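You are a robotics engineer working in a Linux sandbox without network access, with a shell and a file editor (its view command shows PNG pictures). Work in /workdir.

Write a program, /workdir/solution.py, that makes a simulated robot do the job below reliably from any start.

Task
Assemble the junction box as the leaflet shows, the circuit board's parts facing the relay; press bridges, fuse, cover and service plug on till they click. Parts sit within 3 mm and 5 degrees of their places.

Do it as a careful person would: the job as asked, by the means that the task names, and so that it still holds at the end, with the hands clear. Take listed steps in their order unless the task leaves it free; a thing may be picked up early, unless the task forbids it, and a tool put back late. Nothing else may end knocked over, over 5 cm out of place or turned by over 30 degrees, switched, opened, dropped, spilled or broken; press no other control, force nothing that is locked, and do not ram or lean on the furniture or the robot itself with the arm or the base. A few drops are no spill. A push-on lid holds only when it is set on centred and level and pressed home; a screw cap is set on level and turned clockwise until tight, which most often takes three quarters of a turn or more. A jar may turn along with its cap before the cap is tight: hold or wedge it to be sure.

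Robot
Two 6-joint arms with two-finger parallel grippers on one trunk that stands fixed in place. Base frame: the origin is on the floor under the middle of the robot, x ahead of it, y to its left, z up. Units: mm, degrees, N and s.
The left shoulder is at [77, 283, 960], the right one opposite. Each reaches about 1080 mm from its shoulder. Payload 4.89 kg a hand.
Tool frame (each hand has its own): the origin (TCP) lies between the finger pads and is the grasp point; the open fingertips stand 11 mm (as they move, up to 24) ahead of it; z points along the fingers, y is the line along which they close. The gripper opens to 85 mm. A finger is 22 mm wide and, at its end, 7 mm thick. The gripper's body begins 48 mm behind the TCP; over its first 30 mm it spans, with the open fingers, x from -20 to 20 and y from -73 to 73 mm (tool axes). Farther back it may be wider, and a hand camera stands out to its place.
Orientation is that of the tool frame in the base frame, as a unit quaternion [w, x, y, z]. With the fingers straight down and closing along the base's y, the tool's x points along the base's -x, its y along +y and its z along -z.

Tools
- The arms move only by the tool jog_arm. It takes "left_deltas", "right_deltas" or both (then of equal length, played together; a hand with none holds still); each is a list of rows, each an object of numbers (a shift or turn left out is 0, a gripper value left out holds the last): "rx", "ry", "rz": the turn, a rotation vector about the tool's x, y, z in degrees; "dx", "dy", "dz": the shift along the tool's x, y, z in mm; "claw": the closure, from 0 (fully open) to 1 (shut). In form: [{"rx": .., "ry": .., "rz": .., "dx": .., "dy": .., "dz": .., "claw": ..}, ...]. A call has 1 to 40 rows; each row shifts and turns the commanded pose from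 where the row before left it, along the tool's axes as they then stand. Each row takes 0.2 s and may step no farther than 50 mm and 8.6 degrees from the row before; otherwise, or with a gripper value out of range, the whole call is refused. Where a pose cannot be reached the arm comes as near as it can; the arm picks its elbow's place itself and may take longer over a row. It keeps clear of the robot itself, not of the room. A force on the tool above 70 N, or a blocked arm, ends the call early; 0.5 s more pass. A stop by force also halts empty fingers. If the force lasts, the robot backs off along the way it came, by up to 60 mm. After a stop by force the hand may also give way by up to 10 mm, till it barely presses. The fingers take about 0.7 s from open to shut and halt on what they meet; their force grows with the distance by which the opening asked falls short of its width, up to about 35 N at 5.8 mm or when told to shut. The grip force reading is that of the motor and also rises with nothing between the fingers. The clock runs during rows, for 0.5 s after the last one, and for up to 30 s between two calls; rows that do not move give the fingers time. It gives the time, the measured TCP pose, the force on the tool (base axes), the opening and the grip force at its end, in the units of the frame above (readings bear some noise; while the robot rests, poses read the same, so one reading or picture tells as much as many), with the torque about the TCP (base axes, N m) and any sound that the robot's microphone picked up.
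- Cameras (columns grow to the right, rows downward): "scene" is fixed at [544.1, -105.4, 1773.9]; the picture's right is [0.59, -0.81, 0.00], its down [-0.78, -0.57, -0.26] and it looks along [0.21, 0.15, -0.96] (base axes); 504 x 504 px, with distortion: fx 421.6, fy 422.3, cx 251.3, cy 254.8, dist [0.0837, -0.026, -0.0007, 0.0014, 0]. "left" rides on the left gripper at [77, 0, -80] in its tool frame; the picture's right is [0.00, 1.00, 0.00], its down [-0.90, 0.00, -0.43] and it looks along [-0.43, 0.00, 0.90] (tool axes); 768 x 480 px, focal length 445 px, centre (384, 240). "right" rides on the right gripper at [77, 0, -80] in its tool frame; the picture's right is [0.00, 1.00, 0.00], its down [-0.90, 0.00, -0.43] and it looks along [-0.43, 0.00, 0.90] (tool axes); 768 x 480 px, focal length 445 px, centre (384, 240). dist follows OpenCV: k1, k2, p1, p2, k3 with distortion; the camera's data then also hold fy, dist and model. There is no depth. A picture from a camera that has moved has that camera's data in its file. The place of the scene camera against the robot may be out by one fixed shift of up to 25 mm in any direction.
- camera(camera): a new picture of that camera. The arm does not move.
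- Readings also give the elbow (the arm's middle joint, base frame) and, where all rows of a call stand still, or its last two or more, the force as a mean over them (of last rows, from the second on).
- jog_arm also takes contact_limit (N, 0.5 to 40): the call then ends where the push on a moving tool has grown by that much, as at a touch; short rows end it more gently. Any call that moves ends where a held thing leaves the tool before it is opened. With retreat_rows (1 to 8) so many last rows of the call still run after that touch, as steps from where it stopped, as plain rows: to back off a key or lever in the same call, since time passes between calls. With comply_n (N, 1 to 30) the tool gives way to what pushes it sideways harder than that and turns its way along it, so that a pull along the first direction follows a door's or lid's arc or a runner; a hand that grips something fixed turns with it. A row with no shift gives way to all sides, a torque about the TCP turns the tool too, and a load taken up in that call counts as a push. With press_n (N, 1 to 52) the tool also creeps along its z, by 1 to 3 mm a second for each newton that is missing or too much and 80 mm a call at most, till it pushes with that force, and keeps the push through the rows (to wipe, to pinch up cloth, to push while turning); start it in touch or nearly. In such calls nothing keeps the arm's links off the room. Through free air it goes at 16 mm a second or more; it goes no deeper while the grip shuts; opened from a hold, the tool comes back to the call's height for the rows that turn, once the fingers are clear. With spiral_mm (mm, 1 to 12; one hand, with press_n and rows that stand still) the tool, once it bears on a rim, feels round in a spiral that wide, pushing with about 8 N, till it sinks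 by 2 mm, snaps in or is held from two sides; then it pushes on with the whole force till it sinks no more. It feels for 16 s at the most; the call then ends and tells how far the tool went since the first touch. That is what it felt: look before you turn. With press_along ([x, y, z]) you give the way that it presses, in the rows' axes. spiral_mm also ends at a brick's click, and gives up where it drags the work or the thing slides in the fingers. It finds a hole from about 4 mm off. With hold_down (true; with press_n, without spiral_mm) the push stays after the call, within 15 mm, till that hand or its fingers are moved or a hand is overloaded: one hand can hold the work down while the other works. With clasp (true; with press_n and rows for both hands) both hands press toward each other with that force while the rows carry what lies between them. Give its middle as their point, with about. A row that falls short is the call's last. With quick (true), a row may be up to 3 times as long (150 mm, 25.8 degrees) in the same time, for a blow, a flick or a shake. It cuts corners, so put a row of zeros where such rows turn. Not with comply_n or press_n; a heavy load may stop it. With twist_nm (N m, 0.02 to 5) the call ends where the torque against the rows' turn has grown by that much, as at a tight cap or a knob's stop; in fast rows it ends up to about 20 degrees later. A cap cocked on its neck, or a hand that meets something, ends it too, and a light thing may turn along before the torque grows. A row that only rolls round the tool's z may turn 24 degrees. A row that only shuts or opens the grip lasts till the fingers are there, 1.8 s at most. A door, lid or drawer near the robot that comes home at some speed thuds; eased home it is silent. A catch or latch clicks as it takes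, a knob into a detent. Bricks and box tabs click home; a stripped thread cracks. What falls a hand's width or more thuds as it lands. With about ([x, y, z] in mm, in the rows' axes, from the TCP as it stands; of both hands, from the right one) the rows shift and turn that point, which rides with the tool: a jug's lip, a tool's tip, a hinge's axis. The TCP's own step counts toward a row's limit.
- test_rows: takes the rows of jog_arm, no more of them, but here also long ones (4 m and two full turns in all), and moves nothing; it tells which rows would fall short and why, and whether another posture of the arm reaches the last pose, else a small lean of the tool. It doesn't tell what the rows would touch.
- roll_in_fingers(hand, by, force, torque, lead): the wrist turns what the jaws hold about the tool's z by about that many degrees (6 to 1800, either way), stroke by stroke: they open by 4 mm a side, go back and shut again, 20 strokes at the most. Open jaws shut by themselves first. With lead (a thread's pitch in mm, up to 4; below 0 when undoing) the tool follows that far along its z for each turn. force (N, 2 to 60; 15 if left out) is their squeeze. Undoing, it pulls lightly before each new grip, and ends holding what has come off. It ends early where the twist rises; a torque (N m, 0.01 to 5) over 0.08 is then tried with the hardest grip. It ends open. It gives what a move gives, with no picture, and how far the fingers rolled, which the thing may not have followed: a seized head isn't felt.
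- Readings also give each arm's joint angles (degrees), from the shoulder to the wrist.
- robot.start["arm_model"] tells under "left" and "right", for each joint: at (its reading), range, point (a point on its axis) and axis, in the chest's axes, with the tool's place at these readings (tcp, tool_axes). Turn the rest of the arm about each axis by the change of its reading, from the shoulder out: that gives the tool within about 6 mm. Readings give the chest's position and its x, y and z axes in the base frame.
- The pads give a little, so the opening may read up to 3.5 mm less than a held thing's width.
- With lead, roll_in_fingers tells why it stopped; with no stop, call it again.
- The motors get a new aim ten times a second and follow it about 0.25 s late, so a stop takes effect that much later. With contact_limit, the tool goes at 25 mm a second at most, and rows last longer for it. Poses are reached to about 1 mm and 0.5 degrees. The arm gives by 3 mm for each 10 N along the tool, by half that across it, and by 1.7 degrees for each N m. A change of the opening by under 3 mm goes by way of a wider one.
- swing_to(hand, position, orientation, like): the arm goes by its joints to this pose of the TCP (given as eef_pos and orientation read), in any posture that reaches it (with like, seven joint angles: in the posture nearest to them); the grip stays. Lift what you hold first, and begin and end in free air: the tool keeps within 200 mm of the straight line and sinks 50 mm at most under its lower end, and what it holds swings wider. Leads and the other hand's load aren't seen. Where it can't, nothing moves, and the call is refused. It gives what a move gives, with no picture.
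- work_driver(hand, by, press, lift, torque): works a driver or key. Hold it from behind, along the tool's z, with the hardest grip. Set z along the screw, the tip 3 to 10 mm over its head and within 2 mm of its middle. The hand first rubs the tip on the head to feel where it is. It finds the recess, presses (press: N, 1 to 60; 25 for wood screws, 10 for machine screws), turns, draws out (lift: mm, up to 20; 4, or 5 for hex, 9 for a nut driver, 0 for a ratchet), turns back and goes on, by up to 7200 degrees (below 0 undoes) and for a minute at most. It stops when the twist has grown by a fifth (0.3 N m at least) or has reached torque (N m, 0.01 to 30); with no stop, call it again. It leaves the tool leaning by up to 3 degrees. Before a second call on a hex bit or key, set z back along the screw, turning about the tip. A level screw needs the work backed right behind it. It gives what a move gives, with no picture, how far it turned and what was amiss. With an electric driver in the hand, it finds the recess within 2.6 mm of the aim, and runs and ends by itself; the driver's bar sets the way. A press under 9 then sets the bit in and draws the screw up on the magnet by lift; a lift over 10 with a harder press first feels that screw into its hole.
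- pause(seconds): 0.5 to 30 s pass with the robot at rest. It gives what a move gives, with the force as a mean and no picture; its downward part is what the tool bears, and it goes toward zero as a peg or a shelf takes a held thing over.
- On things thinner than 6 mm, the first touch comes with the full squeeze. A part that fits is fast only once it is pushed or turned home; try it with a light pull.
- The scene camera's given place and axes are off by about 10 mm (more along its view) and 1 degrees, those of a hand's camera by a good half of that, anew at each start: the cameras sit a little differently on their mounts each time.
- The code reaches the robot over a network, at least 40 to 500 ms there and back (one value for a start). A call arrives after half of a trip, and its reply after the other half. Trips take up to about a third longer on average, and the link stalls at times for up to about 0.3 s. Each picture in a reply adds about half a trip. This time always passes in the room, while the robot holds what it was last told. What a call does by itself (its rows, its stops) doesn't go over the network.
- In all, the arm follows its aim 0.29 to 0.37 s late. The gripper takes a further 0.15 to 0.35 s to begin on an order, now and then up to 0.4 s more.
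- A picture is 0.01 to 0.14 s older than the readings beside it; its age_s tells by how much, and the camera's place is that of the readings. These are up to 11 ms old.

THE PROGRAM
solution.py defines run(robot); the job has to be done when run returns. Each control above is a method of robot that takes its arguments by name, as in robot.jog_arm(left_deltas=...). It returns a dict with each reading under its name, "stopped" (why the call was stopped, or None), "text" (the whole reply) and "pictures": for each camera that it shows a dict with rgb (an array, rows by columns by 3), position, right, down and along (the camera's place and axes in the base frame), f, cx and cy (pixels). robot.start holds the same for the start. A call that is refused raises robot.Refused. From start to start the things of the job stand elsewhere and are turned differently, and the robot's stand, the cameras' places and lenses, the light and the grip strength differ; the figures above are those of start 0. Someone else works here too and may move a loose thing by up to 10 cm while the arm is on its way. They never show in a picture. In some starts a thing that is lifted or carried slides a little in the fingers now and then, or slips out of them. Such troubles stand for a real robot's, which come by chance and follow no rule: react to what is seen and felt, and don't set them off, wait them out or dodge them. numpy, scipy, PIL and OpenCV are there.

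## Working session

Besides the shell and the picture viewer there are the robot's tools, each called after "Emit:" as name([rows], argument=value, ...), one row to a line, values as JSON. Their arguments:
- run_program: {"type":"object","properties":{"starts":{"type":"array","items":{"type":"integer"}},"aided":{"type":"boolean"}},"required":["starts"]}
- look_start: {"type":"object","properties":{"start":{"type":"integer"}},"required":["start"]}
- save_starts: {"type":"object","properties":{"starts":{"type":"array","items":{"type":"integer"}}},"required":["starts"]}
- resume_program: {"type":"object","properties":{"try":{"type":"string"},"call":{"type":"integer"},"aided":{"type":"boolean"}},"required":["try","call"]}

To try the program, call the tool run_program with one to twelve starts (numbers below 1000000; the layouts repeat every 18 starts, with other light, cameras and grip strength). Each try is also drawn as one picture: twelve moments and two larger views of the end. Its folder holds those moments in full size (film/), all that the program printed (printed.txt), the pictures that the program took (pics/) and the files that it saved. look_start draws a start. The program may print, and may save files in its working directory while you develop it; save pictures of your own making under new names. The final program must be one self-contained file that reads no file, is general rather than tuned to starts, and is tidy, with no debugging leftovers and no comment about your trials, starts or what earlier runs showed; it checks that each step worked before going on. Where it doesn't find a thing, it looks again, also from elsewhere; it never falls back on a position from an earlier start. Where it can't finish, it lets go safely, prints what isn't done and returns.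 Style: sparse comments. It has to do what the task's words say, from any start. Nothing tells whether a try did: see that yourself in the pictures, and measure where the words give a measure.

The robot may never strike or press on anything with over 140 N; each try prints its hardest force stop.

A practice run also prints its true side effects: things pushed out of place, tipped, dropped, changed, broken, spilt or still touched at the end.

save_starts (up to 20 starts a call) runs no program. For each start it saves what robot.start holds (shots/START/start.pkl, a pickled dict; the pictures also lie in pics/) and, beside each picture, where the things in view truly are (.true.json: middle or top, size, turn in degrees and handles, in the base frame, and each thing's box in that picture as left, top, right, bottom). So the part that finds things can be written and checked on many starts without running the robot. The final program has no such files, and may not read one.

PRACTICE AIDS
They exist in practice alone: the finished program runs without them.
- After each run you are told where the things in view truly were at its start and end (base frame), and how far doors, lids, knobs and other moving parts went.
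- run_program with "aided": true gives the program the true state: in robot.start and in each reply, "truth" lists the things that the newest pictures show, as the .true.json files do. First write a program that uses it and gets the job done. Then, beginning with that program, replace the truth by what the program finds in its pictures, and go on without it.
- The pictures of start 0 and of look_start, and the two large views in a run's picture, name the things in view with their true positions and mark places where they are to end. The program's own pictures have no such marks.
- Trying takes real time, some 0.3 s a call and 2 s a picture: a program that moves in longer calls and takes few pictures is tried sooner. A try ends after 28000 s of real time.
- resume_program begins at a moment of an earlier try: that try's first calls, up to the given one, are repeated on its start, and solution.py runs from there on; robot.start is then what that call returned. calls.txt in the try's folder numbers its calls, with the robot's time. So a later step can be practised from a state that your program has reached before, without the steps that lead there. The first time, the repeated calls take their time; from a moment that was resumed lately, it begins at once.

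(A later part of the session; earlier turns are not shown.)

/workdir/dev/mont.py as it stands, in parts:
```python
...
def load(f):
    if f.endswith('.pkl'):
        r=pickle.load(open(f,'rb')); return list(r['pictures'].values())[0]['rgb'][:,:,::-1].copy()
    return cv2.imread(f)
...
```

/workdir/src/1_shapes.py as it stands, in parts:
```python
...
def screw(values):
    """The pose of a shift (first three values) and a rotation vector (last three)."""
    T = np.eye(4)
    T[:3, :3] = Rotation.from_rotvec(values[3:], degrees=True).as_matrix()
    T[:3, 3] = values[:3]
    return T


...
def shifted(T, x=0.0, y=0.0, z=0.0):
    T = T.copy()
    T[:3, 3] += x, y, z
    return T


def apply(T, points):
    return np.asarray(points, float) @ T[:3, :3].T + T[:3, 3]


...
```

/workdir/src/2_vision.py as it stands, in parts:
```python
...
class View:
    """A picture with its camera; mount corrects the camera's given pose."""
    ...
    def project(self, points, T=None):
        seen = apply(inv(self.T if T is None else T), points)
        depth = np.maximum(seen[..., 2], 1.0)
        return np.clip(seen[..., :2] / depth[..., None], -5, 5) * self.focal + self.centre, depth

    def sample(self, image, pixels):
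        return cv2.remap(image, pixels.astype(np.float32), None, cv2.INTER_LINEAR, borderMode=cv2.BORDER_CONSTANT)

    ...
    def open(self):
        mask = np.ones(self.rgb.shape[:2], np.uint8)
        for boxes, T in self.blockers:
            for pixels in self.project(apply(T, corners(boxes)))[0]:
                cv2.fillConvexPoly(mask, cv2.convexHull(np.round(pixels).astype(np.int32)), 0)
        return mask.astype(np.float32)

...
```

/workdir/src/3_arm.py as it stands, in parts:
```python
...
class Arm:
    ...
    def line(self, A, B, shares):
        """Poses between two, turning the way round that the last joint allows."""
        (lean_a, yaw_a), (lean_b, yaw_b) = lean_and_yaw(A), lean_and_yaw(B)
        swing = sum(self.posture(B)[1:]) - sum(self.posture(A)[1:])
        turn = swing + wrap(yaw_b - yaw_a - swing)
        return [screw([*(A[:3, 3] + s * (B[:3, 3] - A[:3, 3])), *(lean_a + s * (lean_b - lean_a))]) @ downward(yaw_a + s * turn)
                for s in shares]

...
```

View /workdir/tmp/b.png

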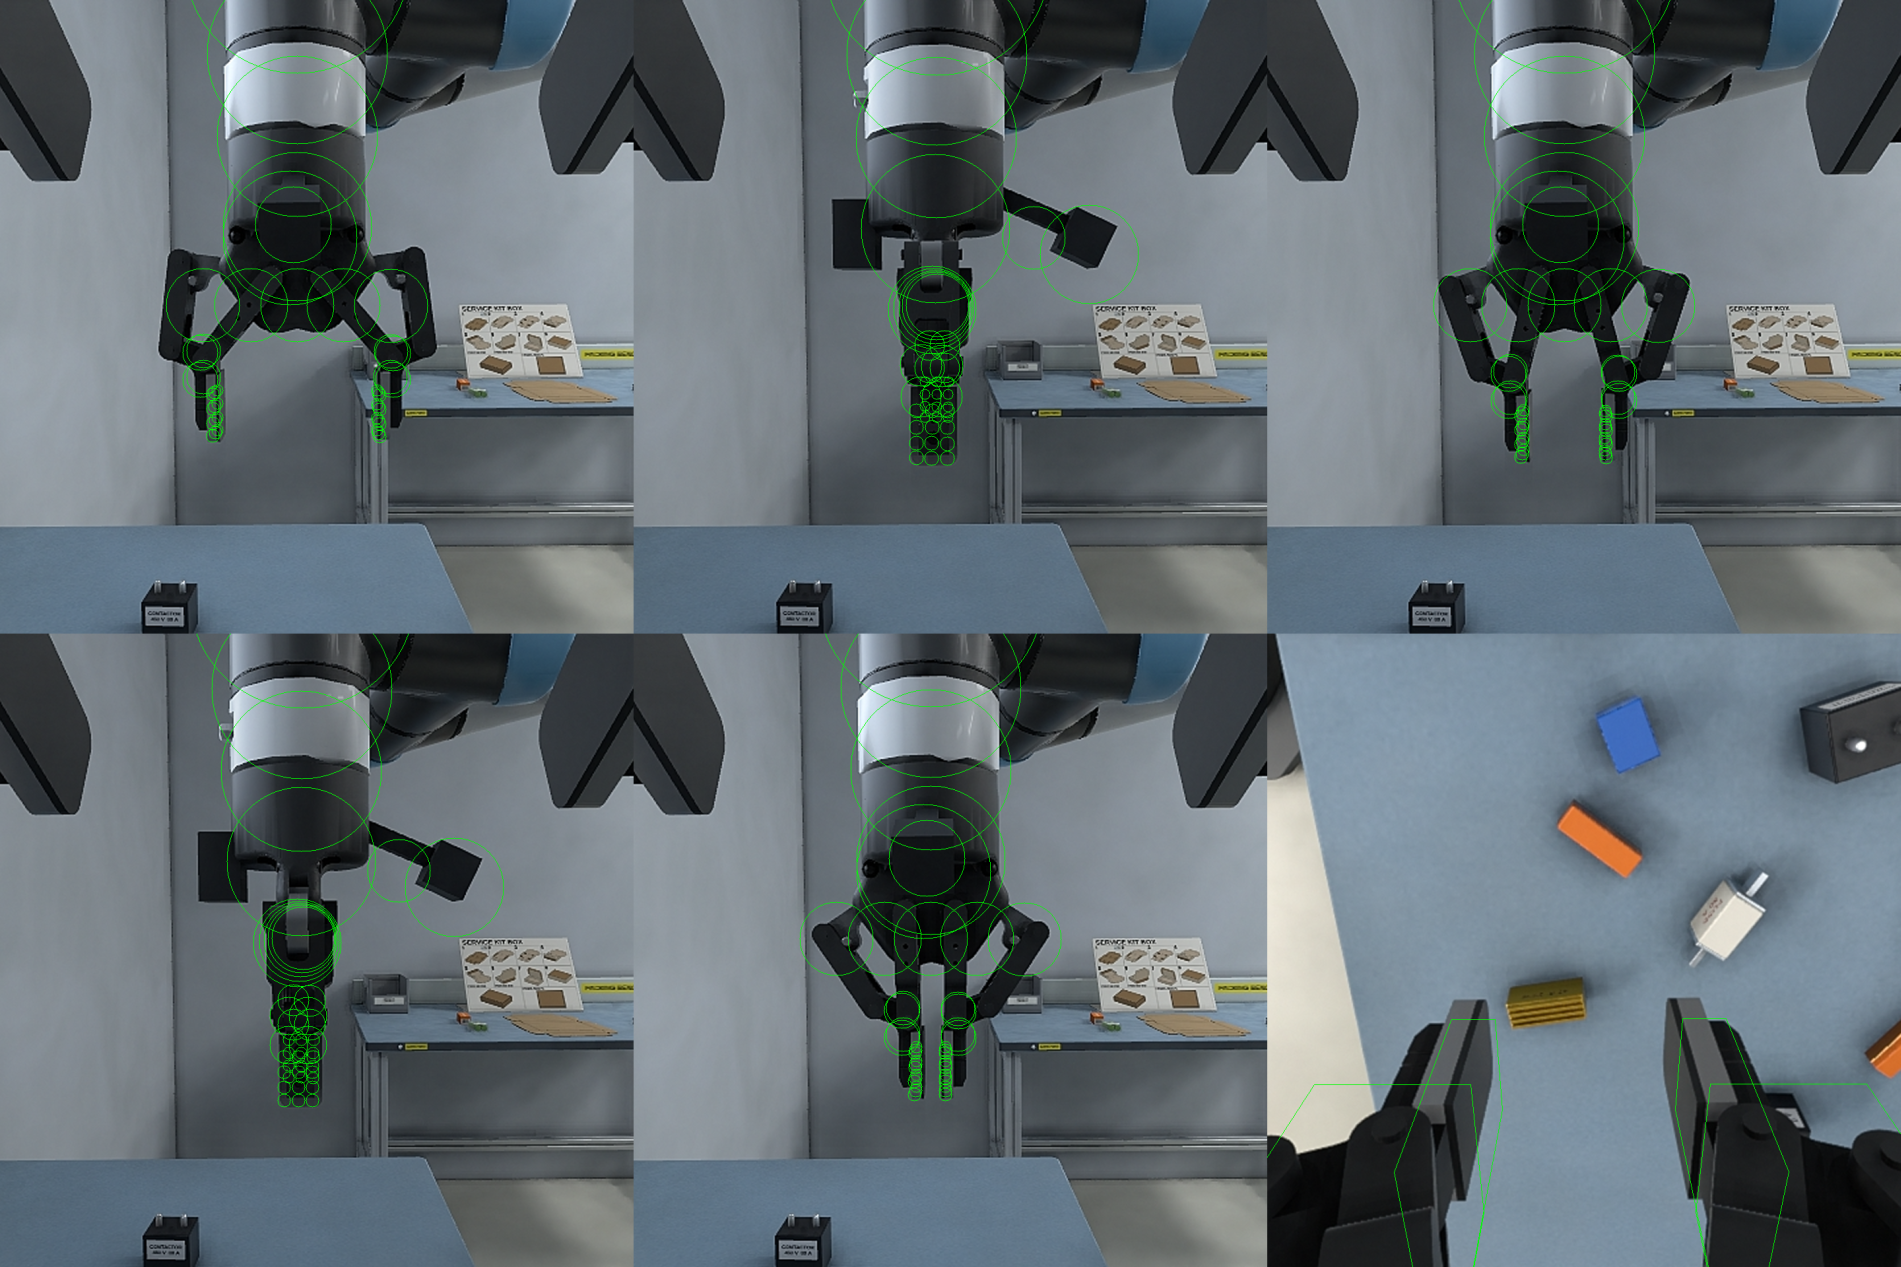

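```bash
cd /workdir; cat dev/t_letters.py | head -20; python3 -c "
import numpy as np
print(np.load('tmp/cal_l.npy'),np.load('tmp/cal_r.npy'))"; cat tmp/s1.txt
```

```text
import sys,glob,pickle
exec(open('src/1_shapes.py').read()+open('src/2_vision.py').read())
FING=np.array([box(0,s*57,26,32,-70,13) for s in SIDES])
def lv(f):
    r=pickle.load(open(f,'rb')); (h,p),=r['pictures'].items(); x=np.load(f'tmp/cal_{h[0]}.npy')
    v=View(p,screw(np.r_[x[3:6],x[:3]])); q=r[h+'_orientation']; T=np.eye(4); T[:3,:3]=Rotation.from_quat([*q[1:],q[0]]).as_matrix(); T[:3,3]=r[h+'_eef_pos']
    v.blockers=[(FING,T)]; v.h=h; return v
if __name__=='__main__':
  for h in 'lr':
    vs=[lv(f) for n in ('base','tower','clips') for f in sorted(glob.glob(f'runs/006_start17/{n}_{h}*.pkl'))]
    T=pose(663,59,740,2.1); obs=[]; due=0
    for v in vs:
        f,d=read_letters(v,T); due+=d; obs+=[(v,k,p) for k,p in f.items()]
    def res(x):
        M=screw(x[:6]); L=LETTERS+np.c_[x[6:16].reshape(5,2),np.zeros(5)]
        return np.concatenate([v.project(apply(shifted(T,z=x[16]),L[k]),v.given@M)[0]-p for v,k,p in obs])
    r=least_squares(res,np.zeros(17),loss='soft_l1',f_scale=.4); print(h,len(obs),due,r.x[:6].round(2),r.x[16].round(2),'rms',r.fun.std().round(2),abs(r.fun).max().round(2))
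    print((LETTERS[:,:2]+r.x[6:16].reshape(5,2)).round(2).tolist())
    for v in vs: v.T=v.given@screw(r.x[:6])
    T0=shifted(T,z=r.x[16]); F,sh=fit(vs,BASE,T0,T0,[3,3,3,0,0,2],reaches=(3,2,2)); print(' edge fit',(inv(T0)@F)[:3,3].round(2),yaw_of(inv(T0)@F).round(2),sh)
[ 1.70933602e-01 -3.85104476e-03  7.34743285e-01  1.86058510e-01
 -2.18917979e+00  6.24793192e+00  9.41454162e-01 -1.58080915e-01] [-0.04160716 -0.03642967  0.52647592  1.68487011  6.32416257 -8.40022983
  0.95098106  0.11858889]
```

```bash
cd /workdir; cat > dev/t_hand2.py <<'E'
import pickle
exec(open('src/1_shapes.py').read()+open('src/2_vision.py').read()+open('src/3_arm.py').read())
def tool(r,s):
    w,x,y,z=r[s+'_orientation']; return shifted(screw([0,0,0,*Rotation.from_quat([x,y,z,w]).as_rotvec(degrees=True)]),*r[s+'_eef_pos'])
ims=[]; x=np.load('tmp/cal_l.npy'); S=4
for n in ('front_85','front_40','front_10','side_10'):
    r=pickle.load(open(f'runs/011_start17/{n}.pkl','rb')); p=list(r['pictures'].values())[0]; v=View(p,screw(np.r_[x[3:6],x[:3]]))
    T=tool(r,'right'); g=r['right_finger_gap']; print(g)
    a,z=np.meshgrid(np.arange(-110,110,1/S),np.arange(-150,35,1/S))
    P=np.dstack([0*a,a,z]) if n[0]=='f' else np.dstack([a,0*a,z])
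    im=(255*(v.sample(v.rgb,v.project(apply(T,P))[0])/255)**.6).astype(np.uint8)[:,:,::-1].copy()
    for k in range(-110,110,10):
        cv2.line(im,((k+110)*S,0),((k+110)*S,999),(0,200,0) if k%50 else (0,0,255),1)
    for k in range(-150,35,10): cv2.line(im,(0,(k+150)*S),(999,(k+150)*S),(0,200,0) if k%50 else (0,0,255),1)
    ims.append(im)
cv2.imwrite('tmp/b.png',np.vstack([np.hstack(ims[:2]),np.hstack(ims[2:])]))
E
python3 dev/t_hand2.py
```

```text
85.2
39.8
9.5
9.9
```

View /workdir/tmp/b.png

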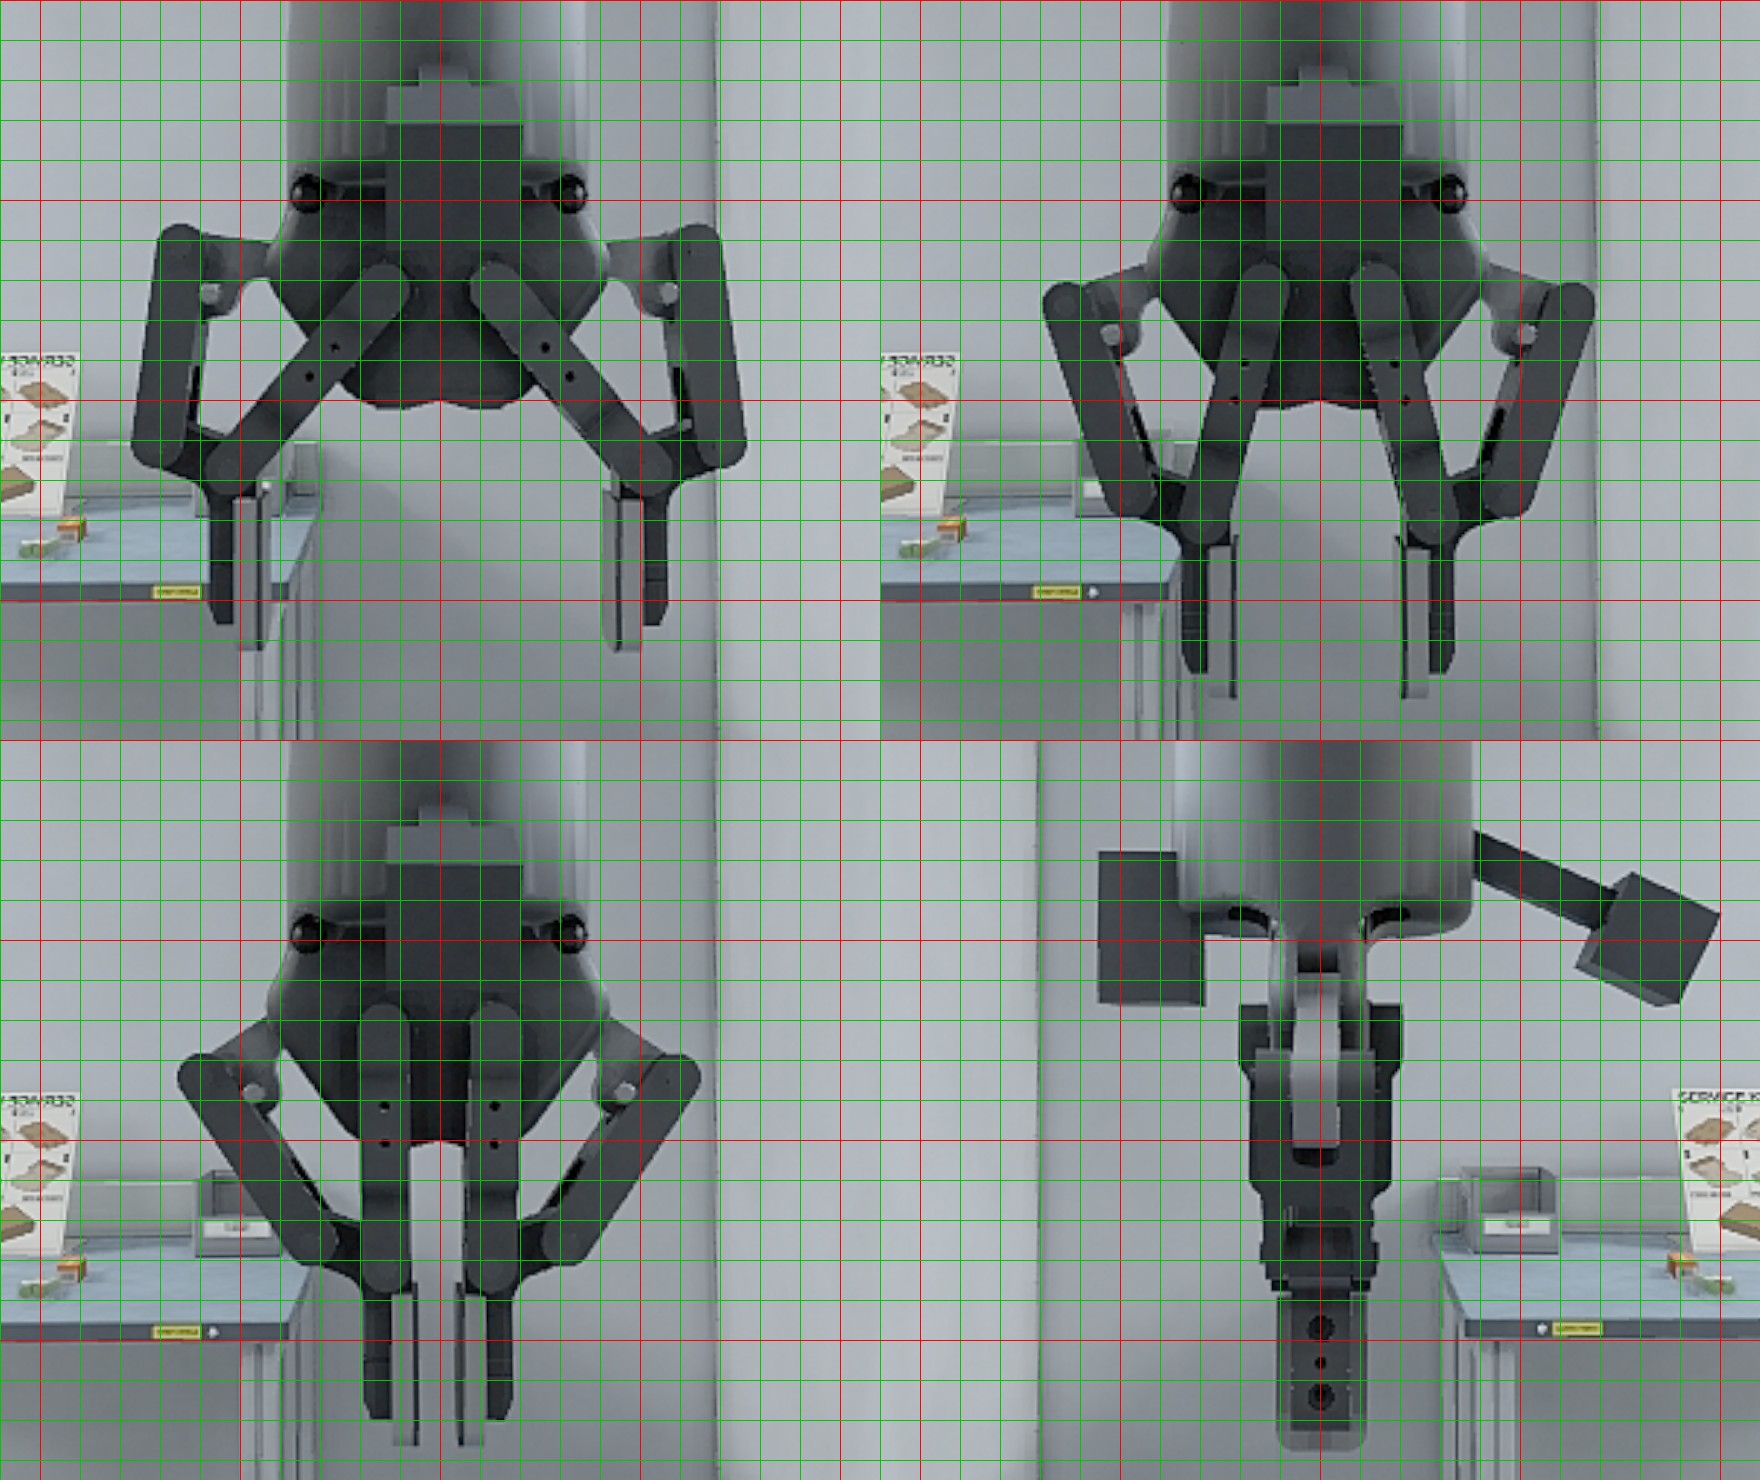

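```bash
cd /workdir; cat tmp/s1.txt; python3 - <<'E'
import json
t=json.load(open('shots/17/pics/000_scene.true.json'))
print(t.keys()); print(t['things'][0]); print(t['things'][5])
E
```

```text
22 r conta 4 89 s0.49 | 23 l MISS board holder | 24 l MISS base | 25 l MISS service plug | 28 l MISS board holder | 29 l MISS board holder | 30 l MISS board holder | 32 l MISS board holder | 36 l MISS board holder | 39 l MISS base | 41 l MISS board holder | 47 l MISS board holder | 
bridge 53 [0.56 0.63 0.88] FP 14 [0.54 0.58 0.64]
fuse 15 [0.53 0.61 0.82] FP 5 [0.5  0.54 0.56]
leaflet 0 [0. 0. 0.] FP 9 [0.58 0.72 0.91]
service plug 19 [0.76 0.79 0.95] FP 6 [0.47 0.49 0.5 ]
board holder 9 [0.76 0.77 0.83] FP 1 [0.58 0.58 0.58]
base 15 [0.62 0.65 0.82] FP 1 [0.51 0.51 0.51]
cover 21 [0.54 0.59 0.72] FP 0 [0. 0. 0.]
contactor 39 [0.49 0.66 0.89] FP 0 [0. 0. 0.]
relay 26 [0.72 0.77 0.93] FP 0 [0. 0. 0.]
resistor 24 [0.72 0.73 0.87] FP 0 [0. 0. 0.]
dict_keys(['time_s', 'things'])
{'name': 'junction box base', 'centre': [663.0, 59.0, 775.0], 'size': [250.0, 160.0, 70.0], 'yaw': 2.0, 'tilt': 0, 'foot_top_z': [740.0, 810.0], 'box': [161, 242, 271, 382]}
{'name': 'green circuit board', 'centre': [889.0, 240.0, 771.0], 'size': [70.0, 8.0, 55.0], 'yaw': -88.0, 'tilt': 3, 'foot_top_z': [744.0, 799.0], 'box': [55, 244, 89, 268]}
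```

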